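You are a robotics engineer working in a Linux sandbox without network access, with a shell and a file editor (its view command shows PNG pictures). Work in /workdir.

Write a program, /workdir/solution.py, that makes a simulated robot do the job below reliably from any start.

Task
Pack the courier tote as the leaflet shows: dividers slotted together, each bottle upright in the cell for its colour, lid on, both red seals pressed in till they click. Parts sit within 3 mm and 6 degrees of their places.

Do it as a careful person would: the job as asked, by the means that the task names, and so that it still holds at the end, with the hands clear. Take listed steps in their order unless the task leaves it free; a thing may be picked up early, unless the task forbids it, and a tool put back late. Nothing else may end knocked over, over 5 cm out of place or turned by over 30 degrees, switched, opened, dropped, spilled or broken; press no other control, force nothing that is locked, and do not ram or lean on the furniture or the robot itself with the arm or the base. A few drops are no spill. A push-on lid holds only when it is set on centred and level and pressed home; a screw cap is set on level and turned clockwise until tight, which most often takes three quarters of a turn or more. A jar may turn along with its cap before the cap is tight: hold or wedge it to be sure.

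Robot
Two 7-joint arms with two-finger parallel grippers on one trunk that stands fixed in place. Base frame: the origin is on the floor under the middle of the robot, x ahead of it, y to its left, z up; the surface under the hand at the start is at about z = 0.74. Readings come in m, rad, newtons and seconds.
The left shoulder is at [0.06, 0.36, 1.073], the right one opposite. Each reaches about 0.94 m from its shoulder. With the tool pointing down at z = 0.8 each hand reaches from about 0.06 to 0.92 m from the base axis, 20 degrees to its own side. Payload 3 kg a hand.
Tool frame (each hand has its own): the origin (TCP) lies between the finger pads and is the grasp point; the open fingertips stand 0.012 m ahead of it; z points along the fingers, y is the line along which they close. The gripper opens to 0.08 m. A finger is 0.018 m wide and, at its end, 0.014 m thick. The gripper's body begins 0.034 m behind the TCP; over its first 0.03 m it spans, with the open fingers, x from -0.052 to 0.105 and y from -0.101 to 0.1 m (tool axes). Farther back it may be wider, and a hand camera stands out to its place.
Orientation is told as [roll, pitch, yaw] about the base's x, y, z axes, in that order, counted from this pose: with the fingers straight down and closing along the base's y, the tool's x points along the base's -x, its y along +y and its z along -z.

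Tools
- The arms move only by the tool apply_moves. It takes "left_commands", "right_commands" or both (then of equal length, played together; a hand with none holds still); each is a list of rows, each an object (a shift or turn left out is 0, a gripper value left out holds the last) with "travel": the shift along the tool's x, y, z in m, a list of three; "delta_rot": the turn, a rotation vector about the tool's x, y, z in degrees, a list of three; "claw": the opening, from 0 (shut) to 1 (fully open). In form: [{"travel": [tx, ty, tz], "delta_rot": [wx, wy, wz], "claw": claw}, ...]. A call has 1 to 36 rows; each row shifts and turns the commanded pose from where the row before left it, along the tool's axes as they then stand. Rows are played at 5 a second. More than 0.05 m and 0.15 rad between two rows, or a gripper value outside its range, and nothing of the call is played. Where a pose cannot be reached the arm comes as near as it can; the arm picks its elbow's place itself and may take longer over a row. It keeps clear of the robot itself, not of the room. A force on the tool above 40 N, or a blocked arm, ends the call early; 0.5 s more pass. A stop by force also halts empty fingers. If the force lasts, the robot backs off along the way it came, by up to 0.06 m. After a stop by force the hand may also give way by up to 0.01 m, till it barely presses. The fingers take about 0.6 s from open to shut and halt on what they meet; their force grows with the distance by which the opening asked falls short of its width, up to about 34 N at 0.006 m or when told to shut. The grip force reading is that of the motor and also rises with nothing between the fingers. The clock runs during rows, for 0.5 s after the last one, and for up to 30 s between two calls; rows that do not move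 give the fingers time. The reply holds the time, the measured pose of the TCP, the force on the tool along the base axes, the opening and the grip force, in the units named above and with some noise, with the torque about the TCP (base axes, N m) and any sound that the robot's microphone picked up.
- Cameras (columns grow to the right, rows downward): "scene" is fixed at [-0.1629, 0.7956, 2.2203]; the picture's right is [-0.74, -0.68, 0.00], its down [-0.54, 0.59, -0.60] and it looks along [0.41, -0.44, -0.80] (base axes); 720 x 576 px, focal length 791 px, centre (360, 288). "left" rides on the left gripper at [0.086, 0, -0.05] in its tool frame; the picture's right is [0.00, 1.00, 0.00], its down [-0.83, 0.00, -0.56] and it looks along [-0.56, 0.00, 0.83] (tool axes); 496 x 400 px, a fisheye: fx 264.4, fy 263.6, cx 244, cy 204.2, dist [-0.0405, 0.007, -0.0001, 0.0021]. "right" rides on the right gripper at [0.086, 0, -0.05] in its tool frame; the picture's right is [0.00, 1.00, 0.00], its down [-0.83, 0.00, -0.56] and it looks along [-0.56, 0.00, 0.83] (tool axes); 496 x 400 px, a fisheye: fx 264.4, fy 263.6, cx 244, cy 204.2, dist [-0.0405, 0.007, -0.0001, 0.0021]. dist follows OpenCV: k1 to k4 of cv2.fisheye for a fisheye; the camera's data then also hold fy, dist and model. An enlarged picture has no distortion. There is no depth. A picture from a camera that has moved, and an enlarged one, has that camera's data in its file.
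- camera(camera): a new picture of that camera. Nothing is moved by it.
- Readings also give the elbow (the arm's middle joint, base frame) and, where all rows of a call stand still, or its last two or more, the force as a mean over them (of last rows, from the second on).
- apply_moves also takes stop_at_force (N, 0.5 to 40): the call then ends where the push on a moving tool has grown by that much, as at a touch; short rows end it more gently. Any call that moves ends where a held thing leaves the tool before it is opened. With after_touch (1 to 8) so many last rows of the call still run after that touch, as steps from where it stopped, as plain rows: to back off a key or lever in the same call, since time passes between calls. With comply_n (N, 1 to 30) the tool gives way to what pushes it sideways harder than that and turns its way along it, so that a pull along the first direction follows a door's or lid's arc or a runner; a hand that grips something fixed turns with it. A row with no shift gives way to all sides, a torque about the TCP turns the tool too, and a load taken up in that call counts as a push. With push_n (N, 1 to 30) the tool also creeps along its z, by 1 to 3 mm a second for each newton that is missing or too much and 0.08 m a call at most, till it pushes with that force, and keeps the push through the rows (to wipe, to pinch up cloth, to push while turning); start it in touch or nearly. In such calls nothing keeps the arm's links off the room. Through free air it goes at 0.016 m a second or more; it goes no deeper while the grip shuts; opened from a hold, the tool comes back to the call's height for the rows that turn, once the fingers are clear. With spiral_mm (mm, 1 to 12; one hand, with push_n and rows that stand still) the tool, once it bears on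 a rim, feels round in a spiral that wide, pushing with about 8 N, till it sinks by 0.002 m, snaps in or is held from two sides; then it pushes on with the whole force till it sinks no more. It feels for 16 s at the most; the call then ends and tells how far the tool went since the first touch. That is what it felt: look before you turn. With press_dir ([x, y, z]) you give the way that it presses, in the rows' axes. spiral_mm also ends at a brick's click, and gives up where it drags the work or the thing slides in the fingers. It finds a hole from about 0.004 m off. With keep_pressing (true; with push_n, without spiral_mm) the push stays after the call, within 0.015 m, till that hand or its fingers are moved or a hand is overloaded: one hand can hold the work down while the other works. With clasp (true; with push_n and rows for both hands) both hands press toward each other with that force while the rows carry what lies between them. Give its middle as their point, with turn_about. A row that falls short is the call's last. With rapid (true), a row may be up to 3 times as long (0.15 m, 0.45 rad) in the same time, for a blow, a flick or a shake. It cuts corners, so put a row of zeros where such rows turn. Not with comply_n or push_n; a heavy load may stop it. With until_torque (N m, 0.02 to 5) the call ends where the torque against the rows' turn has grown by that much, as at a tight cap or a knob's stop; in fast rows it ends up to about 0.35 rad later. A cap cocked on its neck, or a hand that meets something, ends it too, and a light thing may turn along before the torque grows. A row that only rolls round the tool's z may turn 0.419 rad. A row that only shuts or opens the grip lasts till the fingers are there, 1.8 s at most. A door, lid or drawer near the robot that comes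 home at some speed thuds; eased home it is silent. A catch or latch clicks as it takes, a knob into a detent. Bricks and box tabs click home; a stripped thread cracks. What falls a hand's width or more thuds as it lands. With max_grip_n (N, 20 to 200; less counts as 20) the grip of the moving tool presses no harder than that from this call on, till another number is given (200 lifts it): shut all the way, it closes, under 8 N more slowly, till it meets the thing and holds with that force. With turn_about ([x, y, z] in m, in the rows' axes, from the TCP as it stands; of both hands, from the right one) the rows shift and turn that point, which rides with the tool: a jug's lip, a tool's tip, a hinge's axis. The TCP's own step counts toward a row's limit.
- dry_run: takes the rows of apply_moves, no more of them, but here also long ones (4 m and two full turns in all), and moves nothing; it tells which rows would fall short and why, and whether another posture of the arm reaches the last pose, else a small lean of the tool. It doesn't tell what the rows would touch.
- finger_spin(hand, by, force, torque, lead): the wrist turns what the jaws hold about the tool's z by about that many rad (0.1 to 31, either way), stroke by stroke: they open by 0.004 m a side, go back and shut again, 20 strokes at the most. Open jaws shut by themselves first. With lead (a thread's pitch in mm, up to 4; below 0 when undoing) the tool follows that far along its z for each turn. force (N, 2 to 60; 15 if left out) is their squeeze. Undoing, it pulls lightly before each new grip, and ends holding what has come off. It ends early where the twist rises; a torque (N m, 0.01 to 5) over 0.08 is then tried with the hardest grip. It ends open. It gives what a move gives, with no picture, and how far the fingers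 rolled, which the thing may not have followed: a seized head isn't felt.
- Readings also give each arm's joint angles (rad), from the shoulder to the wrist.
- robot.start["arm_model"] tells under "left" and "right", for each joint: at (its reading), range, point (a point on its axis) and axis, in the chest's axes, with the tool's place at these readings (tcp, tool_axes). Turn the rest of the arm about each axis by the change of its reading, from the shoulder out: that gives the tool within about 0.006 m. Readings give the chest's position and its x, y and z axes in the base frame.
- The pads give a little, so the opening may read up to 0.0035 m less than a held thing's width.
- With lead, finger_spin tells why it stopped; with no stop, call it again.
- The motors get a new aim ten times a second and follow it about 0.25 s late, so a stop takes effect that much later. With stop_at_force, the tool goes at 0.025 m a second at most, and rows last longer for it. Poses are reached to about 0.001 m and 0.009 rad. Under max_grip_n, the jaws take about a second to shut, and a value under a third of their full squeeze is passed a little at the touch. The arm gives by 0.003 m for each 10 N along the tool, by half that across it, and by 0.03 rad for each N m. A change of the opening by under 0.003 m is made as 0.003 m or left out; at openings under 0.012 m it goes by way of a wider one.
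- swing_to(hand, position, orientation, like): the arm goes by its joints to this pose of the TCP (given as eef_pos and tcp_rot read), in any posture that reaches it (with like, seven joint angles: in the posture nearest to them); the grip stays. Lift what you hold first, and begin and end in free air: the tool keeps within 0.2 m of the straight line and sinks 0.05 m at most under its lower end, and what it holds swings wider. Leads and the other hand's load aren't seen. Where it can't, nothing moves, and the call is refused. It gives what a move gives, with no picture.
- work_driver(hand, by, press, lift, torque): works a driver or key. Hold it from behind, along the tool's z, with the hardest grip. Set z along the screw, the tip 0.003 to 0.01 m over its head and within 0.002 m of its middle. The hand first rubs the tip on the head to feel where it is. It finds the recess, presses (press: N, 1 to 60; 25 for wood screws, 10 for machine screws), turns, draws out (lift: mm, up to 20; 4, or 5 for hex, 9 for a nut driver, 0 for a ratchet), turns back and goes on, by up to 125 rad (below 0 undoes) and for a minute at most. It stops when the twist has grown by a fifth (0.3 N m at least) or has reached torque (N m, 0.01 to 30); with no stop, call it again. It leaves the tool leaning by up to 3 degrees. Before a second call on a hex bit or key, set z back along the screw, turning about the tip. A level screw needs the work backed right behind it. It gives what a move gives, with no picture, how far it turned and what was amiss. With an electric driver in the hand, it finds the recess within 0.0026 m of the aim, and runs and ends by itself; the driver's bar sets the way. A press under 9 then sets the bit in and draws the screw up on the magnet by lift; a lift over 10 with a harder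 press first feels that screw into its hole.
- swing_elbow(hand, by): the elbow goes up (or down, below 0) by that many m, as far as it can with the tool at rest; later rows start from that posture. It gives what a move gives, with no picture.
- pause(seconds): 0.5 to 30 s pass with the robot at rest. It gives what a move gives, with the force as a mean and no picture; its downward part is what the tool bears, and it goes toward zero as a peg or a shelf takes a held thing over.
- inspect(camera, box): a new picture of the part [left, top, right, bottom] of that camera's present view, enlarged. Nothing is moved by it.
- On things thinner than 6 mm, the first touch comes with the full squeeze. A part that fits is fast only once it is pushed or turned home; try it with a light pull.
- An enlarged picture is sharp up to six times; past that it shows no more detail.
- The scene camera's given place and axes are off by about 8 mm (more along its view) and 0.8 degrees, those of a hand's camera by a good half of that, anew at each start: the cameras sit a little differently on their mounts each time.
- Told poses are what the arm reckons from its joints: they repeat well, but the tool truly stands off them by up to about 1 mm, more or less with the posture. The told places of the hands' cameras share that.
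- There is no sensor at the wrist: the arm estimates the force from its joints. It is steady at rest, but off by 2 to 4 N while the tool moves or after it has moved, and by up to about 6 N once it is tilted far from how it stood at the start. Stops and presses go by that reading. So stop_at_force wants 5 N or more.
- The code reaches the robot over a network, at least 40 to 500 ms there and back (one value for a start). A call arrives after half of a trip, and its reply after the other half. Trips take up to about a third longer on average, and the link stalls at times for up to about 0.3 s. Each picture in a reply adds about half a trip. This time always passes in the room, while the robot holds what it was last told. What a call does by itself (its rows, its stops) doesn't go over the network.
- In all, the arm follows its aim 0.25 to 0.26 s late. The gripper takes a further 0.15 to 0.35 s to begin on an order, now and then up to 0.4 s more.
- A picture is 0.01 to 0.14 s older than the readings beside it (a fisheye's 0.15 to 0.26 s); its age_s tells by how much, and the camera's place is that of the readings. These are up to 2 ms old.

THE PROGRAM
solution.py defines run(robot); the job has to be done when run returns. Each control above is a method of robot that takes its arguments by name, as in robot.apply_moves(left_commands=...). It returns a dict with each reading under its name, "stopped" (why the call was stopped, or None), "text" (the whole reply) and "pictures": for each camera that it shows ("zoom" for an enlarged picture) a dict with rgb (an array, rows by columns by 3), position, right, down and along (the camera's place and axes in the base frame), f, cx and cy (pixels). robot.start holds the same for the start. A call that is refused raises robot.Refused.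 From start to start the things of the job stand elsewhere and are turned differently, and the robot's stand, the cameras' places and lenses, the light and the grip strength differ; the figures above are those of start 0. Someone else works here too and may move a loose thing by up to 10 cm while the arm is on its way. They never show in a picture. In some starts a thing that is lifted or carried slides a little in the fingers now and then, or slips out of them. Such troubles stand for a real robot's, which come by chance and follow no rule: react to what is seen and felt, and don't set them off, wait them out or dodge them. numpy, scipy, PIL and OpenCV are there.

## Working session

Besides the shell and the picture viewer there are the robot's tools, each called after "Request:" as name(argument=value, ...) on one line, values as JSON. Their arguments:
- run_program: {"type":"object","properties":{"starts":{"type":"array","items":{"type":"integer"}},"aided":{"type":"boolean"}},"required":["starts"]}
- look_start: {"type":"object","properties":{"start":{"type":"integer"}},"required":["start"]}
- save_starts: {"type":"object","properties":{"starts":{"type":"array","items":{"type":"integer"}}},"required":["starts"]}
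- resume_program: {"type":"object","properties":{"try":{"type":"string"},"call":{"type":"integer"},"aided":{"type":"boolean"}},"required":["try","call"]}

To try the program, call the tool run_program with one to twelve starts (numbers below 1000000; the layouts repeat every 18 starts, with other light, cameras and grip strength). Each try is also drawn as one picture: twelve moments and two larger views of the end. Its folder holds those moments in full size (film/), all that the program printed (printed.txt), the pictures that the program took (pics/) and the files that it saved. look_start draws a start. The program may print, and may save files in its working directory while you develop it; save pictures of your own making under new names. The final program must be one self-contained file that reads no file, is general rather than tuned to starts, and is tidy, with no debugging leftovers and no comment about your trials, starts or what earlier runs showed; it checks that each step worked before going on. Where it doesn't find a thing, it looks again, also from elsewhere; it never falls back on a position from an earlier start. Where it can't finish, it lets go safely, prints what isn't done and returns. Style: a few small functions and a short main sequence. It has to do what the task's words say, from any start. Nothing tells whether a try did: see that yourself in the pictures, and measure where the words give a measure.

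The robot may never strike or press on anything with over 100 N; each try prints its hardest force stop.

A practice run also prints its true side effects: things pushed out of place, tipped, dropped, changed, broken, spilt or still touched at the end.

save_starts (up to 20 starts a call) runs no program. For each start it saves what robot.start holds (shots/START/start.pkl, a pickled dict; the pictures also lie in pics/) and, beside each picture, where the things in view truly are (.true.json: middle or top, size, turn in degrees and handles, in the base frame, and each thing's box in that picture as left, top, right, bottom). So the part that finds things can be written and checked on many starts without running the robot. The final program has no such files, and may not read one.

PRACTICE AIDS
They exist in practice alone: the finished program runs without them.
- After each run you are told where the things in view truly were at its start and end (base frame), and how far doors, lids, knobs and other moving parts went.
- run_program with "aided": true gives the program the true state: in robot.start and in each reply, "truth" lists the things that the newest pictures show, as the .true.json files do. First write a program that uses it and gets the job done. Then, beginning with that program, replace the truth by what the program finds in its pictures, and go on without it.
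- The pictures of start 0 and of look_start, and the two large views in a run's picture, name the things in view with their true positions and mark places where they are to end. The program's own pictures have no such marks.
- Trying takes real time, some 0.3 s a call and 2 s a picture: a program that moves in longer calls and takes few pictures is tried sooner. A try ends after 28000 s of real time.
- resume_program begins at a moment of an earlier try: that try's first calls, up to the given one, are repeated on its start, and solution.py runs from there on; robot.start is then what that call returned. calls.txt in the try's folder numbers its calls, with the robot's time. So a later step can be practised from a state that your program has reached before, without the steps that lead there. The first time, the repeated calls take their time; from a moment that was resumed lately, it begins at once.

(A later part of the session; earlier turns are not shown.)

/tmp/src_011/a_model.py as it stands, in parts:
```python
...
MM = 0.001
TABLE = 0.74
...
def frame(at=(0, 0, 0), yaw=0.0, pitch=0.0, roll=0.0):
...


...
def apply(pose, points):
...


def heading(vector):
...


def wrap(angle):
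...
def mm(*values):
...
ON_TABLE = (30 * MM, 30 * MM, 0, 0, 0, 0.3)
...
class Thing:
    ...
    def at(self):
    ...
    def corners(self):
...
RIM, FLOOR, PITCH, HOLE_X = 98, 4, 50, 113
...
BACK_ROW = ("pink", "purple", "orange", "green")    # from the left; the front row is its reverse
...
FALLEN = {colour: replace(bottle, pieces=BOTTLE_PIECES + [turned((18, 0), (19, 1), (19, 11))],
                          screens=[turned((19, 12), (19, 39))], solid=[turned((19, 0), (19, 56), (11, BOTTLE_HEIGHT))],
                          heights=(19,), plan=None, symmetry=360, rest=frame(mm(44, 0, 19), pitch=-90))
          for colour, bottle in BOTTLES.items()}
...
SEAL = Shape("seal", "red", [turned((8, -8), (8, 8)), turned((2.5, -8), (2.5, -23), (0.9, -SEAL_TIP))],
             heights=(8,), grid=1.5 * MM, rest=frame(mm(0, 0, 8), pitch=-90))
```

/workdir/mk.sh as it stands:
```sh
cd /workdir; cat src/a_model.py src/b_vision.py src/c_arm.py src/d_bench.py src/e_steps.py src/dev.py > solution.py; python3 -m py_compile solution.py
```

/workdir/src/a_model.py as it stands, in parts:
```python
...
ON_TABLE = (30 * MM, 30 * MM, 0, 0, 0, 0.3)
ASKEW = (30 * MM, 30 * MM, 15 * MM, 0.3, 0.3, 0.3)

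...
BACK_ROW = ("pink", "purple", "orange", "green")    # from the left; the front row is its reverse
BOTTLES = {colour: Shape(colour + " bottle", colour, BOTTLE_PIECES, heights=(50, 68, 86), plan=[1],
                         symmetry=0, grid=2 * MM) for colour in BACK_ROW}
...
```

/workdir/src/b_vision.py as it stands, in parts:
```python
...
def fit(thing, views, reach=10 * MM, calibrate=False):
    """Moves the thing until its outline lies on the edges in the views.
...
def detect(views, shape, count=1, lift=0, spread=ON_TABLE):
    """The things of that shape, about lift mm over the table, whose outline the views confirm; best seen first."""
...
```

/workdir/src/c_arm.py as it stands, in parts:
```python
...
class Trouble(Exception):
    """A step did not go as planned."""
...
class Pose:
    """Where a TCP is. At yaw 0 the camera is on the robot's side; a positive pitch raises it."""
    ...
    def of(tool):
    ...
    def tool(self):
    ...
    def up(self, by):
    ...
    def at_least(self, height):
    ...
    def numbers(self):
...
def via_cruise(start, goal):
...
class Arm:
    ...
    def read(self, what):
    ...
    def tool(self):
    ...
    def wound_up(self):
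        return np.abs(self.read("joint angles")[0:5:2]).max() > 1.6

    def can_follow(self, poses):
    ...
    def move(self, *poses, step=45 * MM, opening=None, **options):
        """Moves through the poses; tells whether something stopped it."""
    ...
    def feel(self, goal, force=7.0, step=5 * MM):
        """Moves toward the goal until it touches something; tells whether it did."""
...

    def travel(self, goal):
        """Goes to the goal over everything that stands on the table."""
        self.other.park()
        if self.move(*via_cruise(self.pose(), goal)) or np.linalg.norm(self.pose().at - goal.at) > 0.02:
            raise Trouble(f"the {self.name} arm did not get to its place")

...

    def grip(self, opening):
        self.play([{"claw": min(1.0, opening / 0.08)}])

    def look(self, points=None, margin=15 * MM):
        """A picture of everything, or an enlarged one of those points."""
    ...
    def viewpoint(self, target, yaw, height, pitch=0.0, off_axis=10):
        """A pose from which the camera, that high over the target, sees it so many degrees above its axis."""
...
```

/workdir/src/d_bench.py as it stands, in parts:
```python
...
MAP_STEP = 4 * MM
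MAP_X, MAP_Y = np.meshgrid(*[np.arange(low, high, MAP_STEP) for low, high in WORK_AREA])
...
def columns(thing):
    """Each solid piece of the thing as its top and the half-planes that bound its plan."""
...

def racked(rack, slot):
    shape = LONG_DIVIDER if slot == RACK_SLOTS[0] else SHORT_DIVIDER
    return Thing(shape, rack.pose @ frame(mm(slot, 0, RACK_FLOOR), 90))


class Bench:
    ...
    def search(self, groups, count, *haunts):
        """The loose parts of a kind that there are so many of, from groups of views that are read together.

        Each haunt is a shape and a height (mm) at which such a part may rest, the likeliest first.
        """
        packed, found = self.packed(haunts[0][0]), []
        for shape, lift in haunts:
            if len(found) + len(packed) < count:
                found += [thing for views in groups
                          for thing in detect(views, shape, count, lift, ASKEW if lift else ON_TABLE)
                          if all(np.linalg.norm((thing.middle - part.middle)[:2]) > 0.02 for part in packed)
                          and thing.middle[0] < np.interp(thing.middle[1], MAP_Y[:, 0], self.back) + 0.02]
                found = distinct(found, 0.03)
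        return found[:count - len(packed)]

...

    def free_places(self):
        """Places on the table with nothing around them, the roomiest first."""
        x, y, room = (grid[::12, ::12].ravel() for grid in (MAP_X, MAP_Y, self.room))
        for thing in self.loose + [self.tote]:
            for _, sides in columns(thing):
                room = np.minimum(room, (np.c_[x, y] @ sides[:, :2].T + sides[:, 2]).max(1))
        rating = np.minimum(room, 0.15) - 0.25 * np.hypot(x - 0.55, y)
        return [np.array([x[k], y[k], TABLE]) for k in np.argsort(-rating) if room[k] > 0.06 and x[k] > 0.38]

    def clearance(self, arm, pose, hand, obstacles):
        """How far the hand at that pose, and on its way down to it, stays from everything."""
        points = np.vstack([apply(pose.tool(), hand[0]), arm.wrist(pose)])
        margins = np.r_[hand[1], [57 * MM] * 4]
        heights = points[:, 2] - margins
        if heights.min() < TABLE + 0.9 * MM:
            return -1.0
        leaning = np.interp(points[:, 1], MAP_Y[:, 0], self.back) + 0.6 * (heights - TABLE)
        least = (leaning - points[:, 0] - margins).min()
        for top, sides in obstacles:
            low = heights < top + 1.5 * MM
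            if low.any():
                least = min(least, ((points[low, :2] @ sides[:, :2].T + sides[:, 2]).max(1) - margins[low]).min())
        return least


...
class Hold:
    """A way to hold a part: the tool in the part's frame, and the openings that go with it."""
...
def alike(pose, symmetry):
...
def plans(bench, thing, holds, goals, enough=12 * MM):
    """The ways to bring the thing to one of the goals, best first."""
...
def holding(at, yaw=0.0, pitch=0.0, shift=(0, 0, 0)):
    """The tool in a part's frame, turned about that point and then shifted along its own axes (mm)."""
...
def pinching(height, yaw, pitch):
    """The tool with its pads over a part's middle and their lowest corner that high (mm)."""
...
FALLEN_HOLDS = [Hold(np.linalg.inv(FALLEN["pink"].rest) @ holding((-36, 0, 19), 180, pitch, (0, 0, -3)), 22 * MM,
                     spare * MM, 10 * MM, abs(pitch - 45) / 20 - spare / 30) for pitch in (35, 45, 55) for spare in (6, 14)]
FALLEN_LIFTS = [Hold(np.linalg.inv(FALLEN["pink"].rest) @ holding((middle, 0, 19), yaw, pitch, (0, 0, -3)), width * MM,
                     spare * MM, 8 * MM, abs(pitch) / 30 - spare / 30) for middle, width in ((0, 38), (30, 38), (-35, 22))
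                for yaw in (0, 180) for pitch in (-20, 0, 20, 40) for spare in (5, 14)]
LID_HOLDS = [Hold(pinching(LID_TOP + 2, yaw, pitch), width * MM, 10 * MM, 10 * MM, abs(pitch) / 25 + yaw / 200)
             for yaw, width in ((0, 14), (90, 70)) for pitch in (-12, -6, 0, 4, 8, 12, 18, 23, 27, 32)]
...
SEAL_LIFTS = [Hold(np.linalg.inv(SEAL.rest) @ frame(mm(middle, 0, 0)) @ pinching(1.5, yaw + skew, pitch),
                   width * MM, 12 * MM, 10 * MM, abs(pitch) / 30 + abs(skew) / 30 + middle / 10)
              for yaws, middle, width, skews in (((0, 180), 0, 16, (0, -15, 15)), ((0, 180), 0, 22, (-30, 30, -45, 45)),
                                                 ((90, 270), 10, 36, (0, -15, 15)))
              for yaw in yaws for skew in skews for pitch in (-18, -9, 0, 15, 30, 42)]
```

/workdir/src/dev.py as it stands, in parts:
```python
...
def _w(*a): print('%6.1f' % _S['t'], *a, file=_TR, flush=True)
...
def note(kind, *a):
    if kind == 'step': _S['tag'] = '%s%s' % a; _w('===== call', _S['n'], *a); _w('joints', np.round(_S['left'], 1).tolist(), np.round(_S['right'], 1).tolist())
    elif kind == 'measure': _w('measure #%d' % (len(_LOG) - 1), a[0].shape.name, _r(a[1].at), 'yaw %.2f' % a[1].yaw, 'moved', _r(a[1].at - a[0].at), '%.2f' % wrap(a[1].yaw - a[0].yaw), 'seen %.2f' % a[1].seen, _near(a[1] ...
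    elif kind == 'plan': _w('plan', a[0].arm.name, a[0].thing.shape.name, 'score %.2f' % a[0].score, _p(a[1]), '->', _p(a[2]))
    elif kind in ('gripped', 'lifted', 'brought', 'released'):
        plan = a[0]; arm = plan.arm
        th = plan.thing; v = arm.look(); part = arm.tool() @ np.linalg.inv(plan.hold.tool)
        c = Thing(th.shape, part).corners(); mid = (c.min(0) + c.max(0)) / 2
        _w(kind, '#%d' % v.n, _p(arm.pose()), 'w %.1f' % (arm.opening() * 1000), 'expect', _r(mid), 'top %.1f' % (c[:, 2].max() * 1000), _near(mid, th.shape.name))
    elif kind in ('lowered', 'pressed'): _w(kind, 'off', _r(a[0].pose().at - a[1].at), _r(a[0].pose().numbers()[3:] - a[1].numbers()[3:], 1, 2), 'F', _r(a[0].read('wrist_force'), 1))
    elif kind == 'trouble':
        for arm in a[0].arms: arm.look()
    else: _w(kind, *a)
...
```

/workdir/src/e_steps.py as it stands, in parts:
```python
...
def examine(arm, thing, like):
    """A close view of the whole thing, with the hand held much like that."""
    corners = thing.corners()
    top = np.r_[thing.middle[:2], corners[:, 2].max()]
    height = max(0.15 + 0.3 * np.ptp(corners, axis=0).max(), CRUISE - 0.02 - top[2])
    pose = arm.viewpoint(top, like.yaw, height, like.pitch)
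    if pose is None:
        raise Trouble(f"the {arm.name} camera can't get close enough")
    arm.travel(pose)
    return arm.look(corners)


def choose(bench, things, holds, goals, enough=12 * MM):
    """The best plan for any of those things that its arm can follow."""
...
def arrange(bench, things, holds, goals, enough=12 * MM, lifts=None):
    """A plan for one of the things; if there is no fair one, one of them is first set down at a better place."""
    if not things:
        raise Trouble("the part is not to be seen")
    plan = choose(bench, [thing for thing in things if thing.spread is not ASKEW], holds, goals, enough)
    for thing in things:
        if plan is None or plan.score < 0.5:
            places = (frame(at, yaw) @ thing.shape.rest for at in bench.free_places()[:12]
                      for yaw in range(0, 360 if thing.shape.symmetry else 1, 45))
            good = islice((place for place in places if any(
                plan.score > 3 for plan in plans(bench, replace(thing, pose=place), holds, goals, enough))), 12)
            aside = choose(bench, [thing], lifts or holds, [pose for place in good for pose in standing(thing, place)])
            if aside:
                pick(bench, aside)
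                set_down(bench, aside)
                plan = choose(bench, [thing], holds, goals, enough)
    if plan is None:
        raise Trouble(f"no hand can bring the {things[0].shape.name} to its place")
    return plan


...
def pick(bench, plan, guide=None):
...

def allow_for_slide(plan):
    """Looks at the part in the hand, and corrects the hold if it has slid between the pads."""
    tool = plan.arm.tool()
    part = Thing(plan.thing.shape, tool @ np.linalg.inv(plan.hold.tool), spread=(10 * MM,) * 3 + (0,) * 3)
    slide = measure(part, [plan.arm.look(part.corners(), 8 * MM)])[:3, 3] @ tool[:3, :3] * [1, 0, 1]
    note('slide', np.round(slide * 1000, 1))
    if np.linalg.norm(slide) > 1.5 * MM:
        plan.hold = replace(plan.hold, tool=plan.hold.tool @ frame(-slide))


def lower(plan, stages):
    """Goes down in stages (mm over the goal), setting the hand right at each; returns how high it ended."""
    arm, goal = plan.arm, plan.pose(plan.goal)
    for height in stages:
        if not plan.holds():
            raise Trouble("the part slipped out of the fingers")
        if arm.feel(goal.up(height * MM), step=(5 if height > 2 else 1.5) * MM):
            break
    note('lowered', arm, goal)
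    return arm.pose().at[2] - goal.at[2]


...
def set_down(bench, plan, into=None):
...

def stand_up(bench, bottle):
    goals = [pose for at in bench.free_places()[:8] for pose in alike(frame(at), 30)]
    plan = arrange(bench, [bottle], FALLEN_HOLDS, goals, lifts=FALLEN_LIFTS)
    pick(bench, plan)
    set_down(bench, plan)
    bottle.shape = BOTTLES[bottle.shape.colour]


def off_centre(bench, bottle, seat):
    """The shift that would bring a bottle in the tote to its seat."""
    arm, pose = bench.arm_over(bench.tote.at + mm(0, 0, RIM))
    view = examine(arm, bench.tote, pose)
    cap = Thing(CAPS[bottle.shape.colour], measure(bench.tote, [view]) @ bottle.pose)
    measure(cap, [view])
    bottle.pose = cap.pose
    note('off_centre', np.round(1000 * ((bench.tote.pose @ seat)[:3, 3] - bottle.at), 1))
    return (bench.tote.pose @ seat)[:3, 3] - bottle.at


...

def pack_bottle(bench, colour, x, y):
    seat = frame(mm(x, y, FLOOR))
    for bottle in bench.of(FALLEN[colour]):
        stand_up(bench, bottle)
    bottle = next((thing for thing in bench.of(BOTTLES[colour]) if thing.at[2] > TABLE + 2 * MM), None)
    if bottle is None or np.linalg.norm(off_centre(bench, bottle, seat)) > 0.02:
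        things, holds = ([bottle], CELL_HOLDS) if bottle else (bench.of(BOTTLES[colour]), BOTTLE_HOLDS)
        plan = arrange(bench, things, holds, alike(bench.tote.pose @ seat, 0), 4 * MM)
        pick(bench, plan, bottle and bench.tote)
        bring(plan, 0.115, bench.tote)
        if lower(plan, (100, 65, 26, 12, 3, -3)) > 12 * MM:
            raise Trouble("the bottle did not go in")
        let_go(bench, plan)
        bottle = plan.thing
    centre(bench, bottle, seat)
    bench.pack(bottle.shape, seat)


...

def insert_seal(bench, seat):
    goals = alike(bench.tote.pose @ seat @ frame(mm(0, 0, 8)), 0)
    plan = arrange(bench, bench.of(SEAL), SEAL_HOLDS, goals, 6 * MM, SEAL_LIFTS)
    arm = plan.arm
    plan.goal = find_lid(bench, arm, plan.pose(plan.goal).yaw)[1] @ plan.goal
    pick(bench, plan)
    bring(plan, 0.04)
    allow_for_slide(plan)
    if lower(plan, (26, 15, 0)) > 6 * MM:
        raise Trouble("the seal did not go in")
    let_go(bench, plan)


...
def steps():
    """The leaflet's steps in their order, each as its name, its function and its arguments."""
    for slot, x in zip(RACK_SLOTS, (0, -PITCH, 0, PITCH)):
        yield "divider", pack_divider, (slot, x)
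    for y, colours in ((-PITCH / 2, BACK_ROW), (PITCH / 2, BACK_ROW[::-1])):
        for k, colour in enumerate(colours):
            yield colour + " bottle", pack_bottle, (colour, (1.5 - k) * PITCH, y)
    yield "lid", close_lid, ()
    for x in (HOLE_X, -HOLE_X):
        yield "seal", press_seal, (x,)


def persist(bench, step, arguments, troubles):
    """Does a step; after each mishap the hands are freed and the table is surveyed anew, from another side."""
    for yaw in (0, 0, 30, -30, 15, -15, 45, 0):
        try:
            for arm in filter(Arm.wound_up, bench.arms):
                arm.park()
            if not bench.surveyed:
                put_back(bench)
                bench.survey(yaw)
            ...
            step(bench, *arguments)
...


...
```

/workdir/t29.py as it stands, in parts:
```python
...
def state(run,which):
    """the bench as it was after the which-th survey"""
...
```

View /workdir/v/a.png

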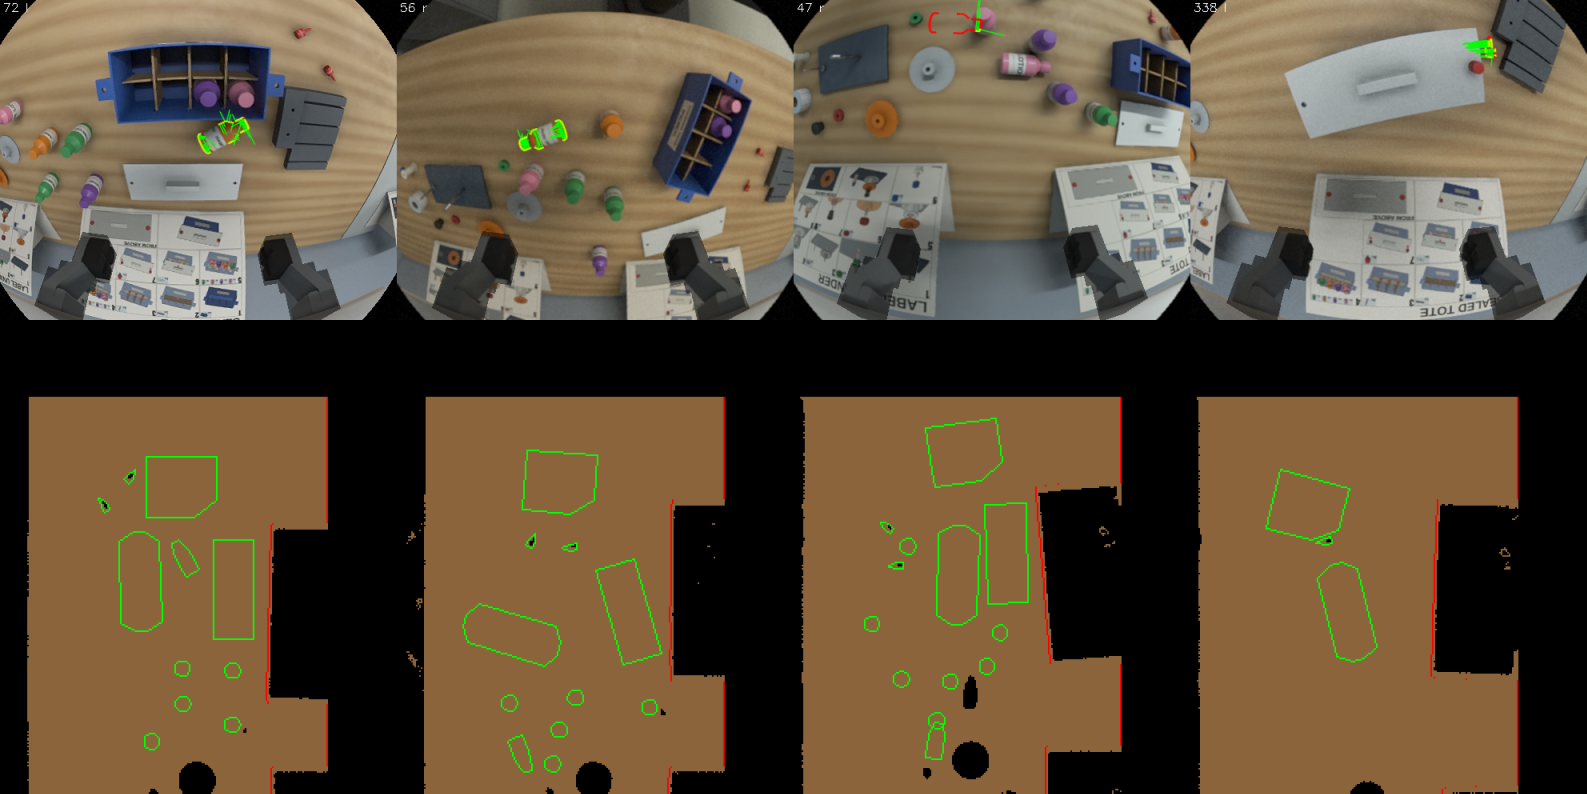

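```bash
cd /workdir && python3 - <<'EOF'
def sub(f,a,b):
    s=open('src/'+f).read(); assert s.count(a)==1,(f,a,s.count(a)); open('src/'+f,'w').write(s.replace(a,b))
sub('a_model.py','''BOTTLES = {colour''','''CELLS = [(colour, frame(mm((1.5 - k) * PITCH, y, FLOOR)))
         for y, row in ((-PITCH / 2, BACK_ROW), (PITCH / 2, BACK_ROW[::-1])) for k, colour in enumerate(row)]
BOTTLES = {colour''')
# arm
sub('c_arm.py','''        return np.abs(self.read("joint angles")[0:5:2]).max() > 1.6
''','''        return (np.abs(self.read("joint angles")[0:5:2]) > (1.9, 1.9, 2.3)).any()
''')
s=open('src/c_arm.py').read()
a=s.index('    def travel(self, goal):'); b=s.index('    def grip(self, opening):')
s=s[:a]+'''    def swing(self, goal):
        """Goes to the goal by the joints, into a posture like the one that the arm began in."""
        self.parked = self.still = False
        self.reading = self.robot.swing_to(hand=self.name, position=goal.at.tolist(),
                                           orientation=np.radians([goal.roll, goal.pitch, wrap(goal.yaw)]).tolist(),
                                           like=self.robot.start[f"{self.name}_joint angles"])
        note('swung', self.name, self.read("joint angles"))

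    def misses(self, goal):
        return np.linalg.norm(self.pose().at - goal.at) > 0.02

    def travel(self, goal):
        """Goes to the goal over everything that stands on the table; starts afresh if the joints wind up."""
        self.other.park()
        stopped = self.move(*via_cruise(self.pose(), goal))
        note('joints', self.name, np.round(self.read("joint angles"), 1).tolist())
        if not stopped and (self.wound_up() or self.misses(goal)):
            self.park()
            self.swing(goal.at_least(TABLE + 0.27))
            stopped = self.move(goal)
        if stopped or self.misses(goal):
            raise Trouble(f"the {self.name} arm did not get to its place")

    def park(self):
        aside = Pose(np.array([0.40, 0.6 * self.side, TABLE + 0.3]))
        if not self.parked and not self.move(*via_cruise(self.pose(), aside)) and self.wound_up():
            self.swing(aside)
        self.parked = True

'''+s[b:]
open('src/c_arm.py','w').write(s)
# bench
sub('d_bench.py','''                found += [thing for views in groups
                          for thing in detect(views, shape, count, lift, ASKEW if lift else ON_TABLE)
                          if all(np.linalg.norm((thing.middle - part.middle)[:2]) > 0.02 for part in packed)
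''','''                found += [thing for views in groups
                          for thing in detect(views, shape, count, lift, ASKEW if lift else ON_TABLE)
                          if all(gaps(thing, other.middle[None])[0] > 8 * MM for other in found)
                          and all(np.linalg.norm((thing.middle - part.middle)[:2]) > 0.02 for part in packed)
''')
sub('d_bench.py','''def racked(rack, slot):''','''def gaps(thing, points):
    """How far those points lie outside the thing's plan."""
    return np.min([(points[:, :2] @ sides[:, :2].T + sides[:, 2]).max(1) for _, sides in columns(thing)], axis=0)


def racked(rack, slot):''')
s=open('src/d_bench.py').read()
a=s.index('    def free_places(self):'); b=s.index('    def clearance(')
s=s[:a]+'''    def room_at(self, points, without=None):
        """How far those points of the table are from anything that stands on it."""
        cells = (points[:, :2] - [MAP_X[0, 0], MAP_Y[0, 0]]) / MAP_STEP
        return np.min([map_coordinates(self.room, cells.T[::-1], order=0)]
                      + [gaps(thing, points) for thing in self.loose + [self.tote] if thing is not without], axis=0)

    def free_places(self):
        """Places on the table with nothing around them, the roomiest first."""
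        x, y = MAP_X[::12, ::12].ravel(), MAP_Y[::12, ::12].ravel()
        room = self.room_at(np.c_[x, y])
        rating = np.minimum(room, 0.15) - 0.25 * np.hypot(x - 0.55, y)
        return [np.array([x[k], y[k], TABLE]) for k in np.argsort(-rating) if room[k] > 0.06 and x[k] > 0.38]

'''+s[b:]
open('src/d_bench.py','w').write(s)
sub('d_bench.py','''FALLEN_LIFTS = [Hold(np.linalg.inv(FALLEN["pink"].rest) @ holding((middle, 0, 19), yaw, pitch, (0, 0, -3)), width * MM,
                     spare * MM, 8 * MM, abs(pitch) / 30 - spare / 30) for middle, width in ((0, 38), (30, 38), (-35, 22))
                for yaw in (0, 180) for pitch in (-20, 0, 20, 40) for spare in (5, 14)]
''','''FALLEN_LIFTS = [Hold(np.linalg.inv(FALLEN["pink"].rest) @ holding((middle, 0, 19), yaw + skew, pitch, (0, 0, -3)),
                     (width + abs(skew) / 2.5) * MM, spare * MM, 8 * MM, (abs(pitch) + abs(skew) - spare) / 30)
                for middle, width in ((0, 38), (25, 38), (-35, 22)) for yaw in (0, 180) for pitch in (-20, 0, 20, 40)
                for skew, spare in ((0, 5), (0, 14), (-22, 6), (22, 6))]
''')
# steps
sub('e_steps.py','''    pose = arm.viewpoint(top, like.yaw, height, like.pitch)
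    if pose is None:
        raise Trouble(f"the {arm.name} camera can't get close enough")
    arm.travel(pose)
    return arm.look(corners)
''','''    for turn in (0, 30, -30, 60, -60, 90, -90):
        pose = arm.viewpoint(top, like.yaw + turn, height, like.pitch)
        if pose:
            arm.travel(pose)
            return arm.look(corners)
    raise Trouble(f"the {arm.name} camera can't get close enough")
''')
sub('e_steps.py','''    if plan is None:
        raise Trouble(f"no hand can bring the {things[0].shape.name} to its place")
    return plan
''','''    if plan is None and lifts:
        shove(bench, things[0])
    if plan is None:
        raise Trouble(f"no hand can bring the {things[0].shape.name} to its place")
    return plan


def shove(bench, thing):
    """Pushes a lying thing with the shut fingers toward where there is more room to take hold of it."""
    middle, radius = np.r_[thing.middle[:2], TABLE], thing.shape.rest[2, 3]
    ways = [apply(frame(yaw=yaw), [1, 0, 0]) for yaw in range(0, 360, 15)]
    rooms = [bench.room_at(middle + np.outer([0.05, 0.1], way), thing) for way in ways]
    for way, room in sorted(zip(ways, rooms), key=lambda pair: -pair[1].sum()):
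        line = middle - np.outer(np.arange(0, 0.1, 2 * MM), way)
        behind = np.linalg.inv(thing.pose) @ frame(line[np.argmax(gaps(thing, line) > 0.02)], heading(way))
        holds = [Hold(behind @ pinching(radius / MM / 2, yaw, pitch), 0, 0, 0, abs(pitch) / 30)
                 for yaw in range(0, 360, 30) for pitch in (-25, -12, 0, 12, 25, 40)]
        plan = room.min() > radius and choose(bench, [thing], holds, [frame(0.1 * way) @ thing.pose])
        if plan:
            plan.arm.travel(plan.pose(plan.start).up(0.12))
            plan.arm.grip(0)
            if not plan.arm.feel(plan.pose(plan.start)):
                plan.arm.feel(plan.pose(plan.goal))
            note('shoved', plan.arm.pose().at - plan.pose(plan.goal).at)
            return
''')
s=open('src/e_steps.py').read()
a=s.index('def allow_for_slide'); b=s.index('def lower(')
s=s[:a]+s[b:]
a=s.index('def pack_bottle'); b=s.index('    bottle = next((thing for thing in bench.of(BOTTLES')
s=s[:a]+'''def next_cell(bench):
    """The first empty cell; but one whose bottle lies hemmed in waits until the others are out of the way."""
    empty = [(colour, seat) for colour, seat in CELLS if not any(part.pose is seat for part in bench.seats)]
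    for colour, seat in empty:
        lifts = (plan for bottle in bench.of(FALLEN[colour]) for plan in plans(bench, bottle, FALLEN_LIFTS, [bottle.pose]))
        if bench.of(BOTTLES[colour]) or any(plan.score > 3.5 for plan in lifts):
            return colour, seat
    return empty[0]


def pack_bottle(bench):
    for bottle in [thing for thing in bench.loose if thing.shape in FALLEN.values() and thing.middle[2] > TABLE + 0.05]:
        stand_up(bench, [bottle])
    colour, seat = next_cell(bench)
    note('cell', colour, seat[:2, 3])
    if not bench.of(BOTTLES[colour]):
        stand_up(bench, bench.of(FALLEN[colour]))
'''+s[b:]
a=s.index('def stand_up'); b=s.index('def off_centre')
s=s[:a]+'''def stand_up(bench, bottles):
    goals = [pose for at in bench.free_places()[:8] for pose in alike(frame(at), 30)]
    plan = arrange(bench, bottles, FALLEN_HOLDS, goals, lifts=FALLEN_LIFTS)
    pick(bench, plan)
    set_down(bench, plan)
    plan.thing.shape = BOTTLES[plan.thing.shape.colour]


'''+s[b:]
open('src/e_steps.py','w').write(s)
sub('e_steps.py','''def insert_seal(bench, seat):''','''def allow_for_slide(plan):
    """Looks at the seal in the hand, and shifts its goal if it has slid across its pin."""
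    arm, held = plan.arm, plan.arm.tool() @ np.linalg.inv(plan.hold.tool)
    guesses = [Thing(replace(SEAL, colour="glossy red"), frame(mm(0, 0, -sunk)) @ held, spread=UNTURNED)
               for sunk in (0, 3, 6, 9)]
    view = arm.look(guesses[1].corners(), 10 * MM)
    seal = max((fit(guess, [view], 4 * MM) for guess in guesses), key=lambda thing: thing.seen)
    ahead = apply(frame(yaw=arm.pose().yaw), [1, 0, 0])
    slide = (seal.at - held[:3, 3]) @ ahead
    note('slide', np.round(slide * 1000, 1), np.round((seal.at - held[:3, 3]) * 1000, 1), seal.seen)
    if seal.seen < 0.8:
        raise Trouble("the seal has turned in the fingers")
    if abs(slide) > 2.2 * MM:
        plan.goal = frame(-slide * ahead) @ plan.goal


def insert_seal(bench, seat):''')
sub('a_model.py','''ASKEW = (''','''UNTURNED = (10 * MM, 10 * MM, 10 * MM, 0, 0, 0)
ASKEW = (''')
sub('e_steps.py','''    for y, colours in ((-PITCH / 2, BACK_ROW), (PITCH / 2, BACK_ROW[::-1])):
        for k, colour in enumerate(colours):
            yield colour + " bottle", pack_bottle, (colour, (1.5 - k) * PITCH, y)
''','''    for _ in CELLS:
        yield "bottle", pack_bottle, ()
''')
sub('e_steps.py','''    for yaw in (0, 0, 30, -30, 15, -15, 45, 0):
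        try:
            for arm in filter(Arm.wound_up, bench.arms):
                arm.park()
''','''    for yaw in (0, 0, 30, -30, 15, -15) * 2:
        try:
''')
sub('dev.py',"; _w('joints', np.round(_S['left'], 1).tolist(), np.round(_S['right'], 1).tolist())","")
EOF
sed -i 's/guesses = \[Thing(replace(SEAL/tries = [Thing(replace(SEAL/; s/arm.look(guesses\[1\]/arm.look(tries[1]/; s/for guess in guesses), key/for guess in tries), key/' src/e_steps.py
sed -i 's/^               for sunk in (0, 3, 6, 9)\]/             for sunk in (0, 3, 6, 9)]/' src/e_steps.py
sh mk.sh
cat > t30.py <<'EOF'
from t29 import *
exec(open('src/e_steps.py').read())
def note(kind,*a):
    if kind=='plan': print('  plan',a[0].arm.name,'%.2f'%a[0].score,np.round(a[1].numbers(),3),np.round(a[2].numbers(),3))
Arm.can_follow=lambda s,p:True; Arm.travel=Arm.grip=lambda s,p:None; Arm.feel=lambda s,p:False
for run,w in (('014_start24',1),('014_start44',1),('014_start51',1),('014_start37',-1)):
    b,sv=state(run,w); f=[t for t in b.loose if t.shape in FALLEN.values()] or b.of(SEAL); t=f[0]
    print(run,[(t.shape.name,np.round(t.middle,3).tolist(),round(t.yaw),round(t.seen,2)) for t in f])
    L=SEAL_LIFTS if t.shape is SEAL else FALLEN_LIFTS
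    t0=time.time(); print(' lifts',[round(p.score,1) for p in plans(b,t,L,[t.pose])[:5]],time.time()-t0)
    t0=time.time(); shove(b,t); print(' shove',time.time()-t0)
    b.loose=[x for x in b.loose if x.shape not in BOTTLES.values()]
    print(' lifts w/o bottles',[round(p.score,1) for p in plans(b,t,L,[t.pose])[:5]])
EOF
python3 t30.py
```

```text
014_start24 [('orange bottle', [0.683, 0.096, 0.759], -60, np.float64(0.79))]
 lifts [] 0.5346822738647461
  plan left 3.40 [ 6.84e-01  1.54e-01  7.63e-01 -1.80e+02 -1.20e+01  0.00e+00] [ 6.84e-01  5.40e-02  7.63e-01 -1.80e+02 -1.20e+01  0.00e+00]
 shove 0.4464437961578369
 lifts w/o bottles []
014_start44 [('orange bottle', [0.528, -0.393, 0.759], 110, np.float64(0.75))]
 lifts [np.float64(2.0), np.float64(-0.8)] 0.5211503505706787
  plan right 1.66 [  0.566  -0.371   0.763 180.     12.      0.   ] [  0.479  -0.421   0.763 180.     12.      0.   ]
 shove 0.35799384117126465
 lifts w/o bottles [np.float64(4.8), np.float64(4.8), np.float64(4.7), np.float64(4.5), np.float64(4.5)]
014_start51 [('pink bottle', [0.654, -0.236, 0.759], -92, np.float64(0.61))]
 lifts [] 0.3227684497833252
 shove 4.56587028503418
 lifts w/o bottles [np.float64(4.9), np.float64(4.9), np.float64(4.9), np.float64(4.6), np.float64(4.6)]
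014_start37 [('seal', [0.554, 0.14, 0.748], -170, np.float64(0.96))]
 lifts [] 1.1744399070739746
  plan left 2.52 [  0.591   0.149   0.756 -75.      0.      0.   ] [  0.495   0.124   0.756 -75.      0.      0.   ]
 shove 4.683608531951904
 lifts w/o bottles []
```

```bash
cd /workdir && ls && wc -l src/*.py solution.py && cat mk.sh
```

```text
__pycache__
a.txt
b.txt
cells.py
g1.py
g2.py
g3.py
geo.py
hg.py
lib0.py
mk.sh
mont.py
movers.py
notes.py
off.py
pics
runs
scan.py
sheet.py
shots
show.py
solution.py
src
start0
t1.py
t10.py
t11.py
t12.py
t13.py
t14.py
t15.py
t16.py
t17.py
t18.py
t19.py
t2.py
t20.py
t21.py
t22.py
t23.py
t24.py
t25.py
t26.py
t27.py
t28.py
t29.py
t3.py
t30.py
t4.py
t5.py
t6.py
t7.py
t8.py
t9.py
t_detect.py
v
   144 src/a_model.py
   258 src/b_vision.py
   201 src/c_arm.py
   306 src/d_bench.py
    54 src/dev.py
   375 src/e_steps.py
    17 src/p_survey.py
  1338 solution.py
  2693 total
cd /workdir; cat src/a_model.py src/b_vision.py src/c_arm.py src/d_bench.py src/e_steps.py src/dev.py > solution.py; python3 -m py_compile solution.py
```

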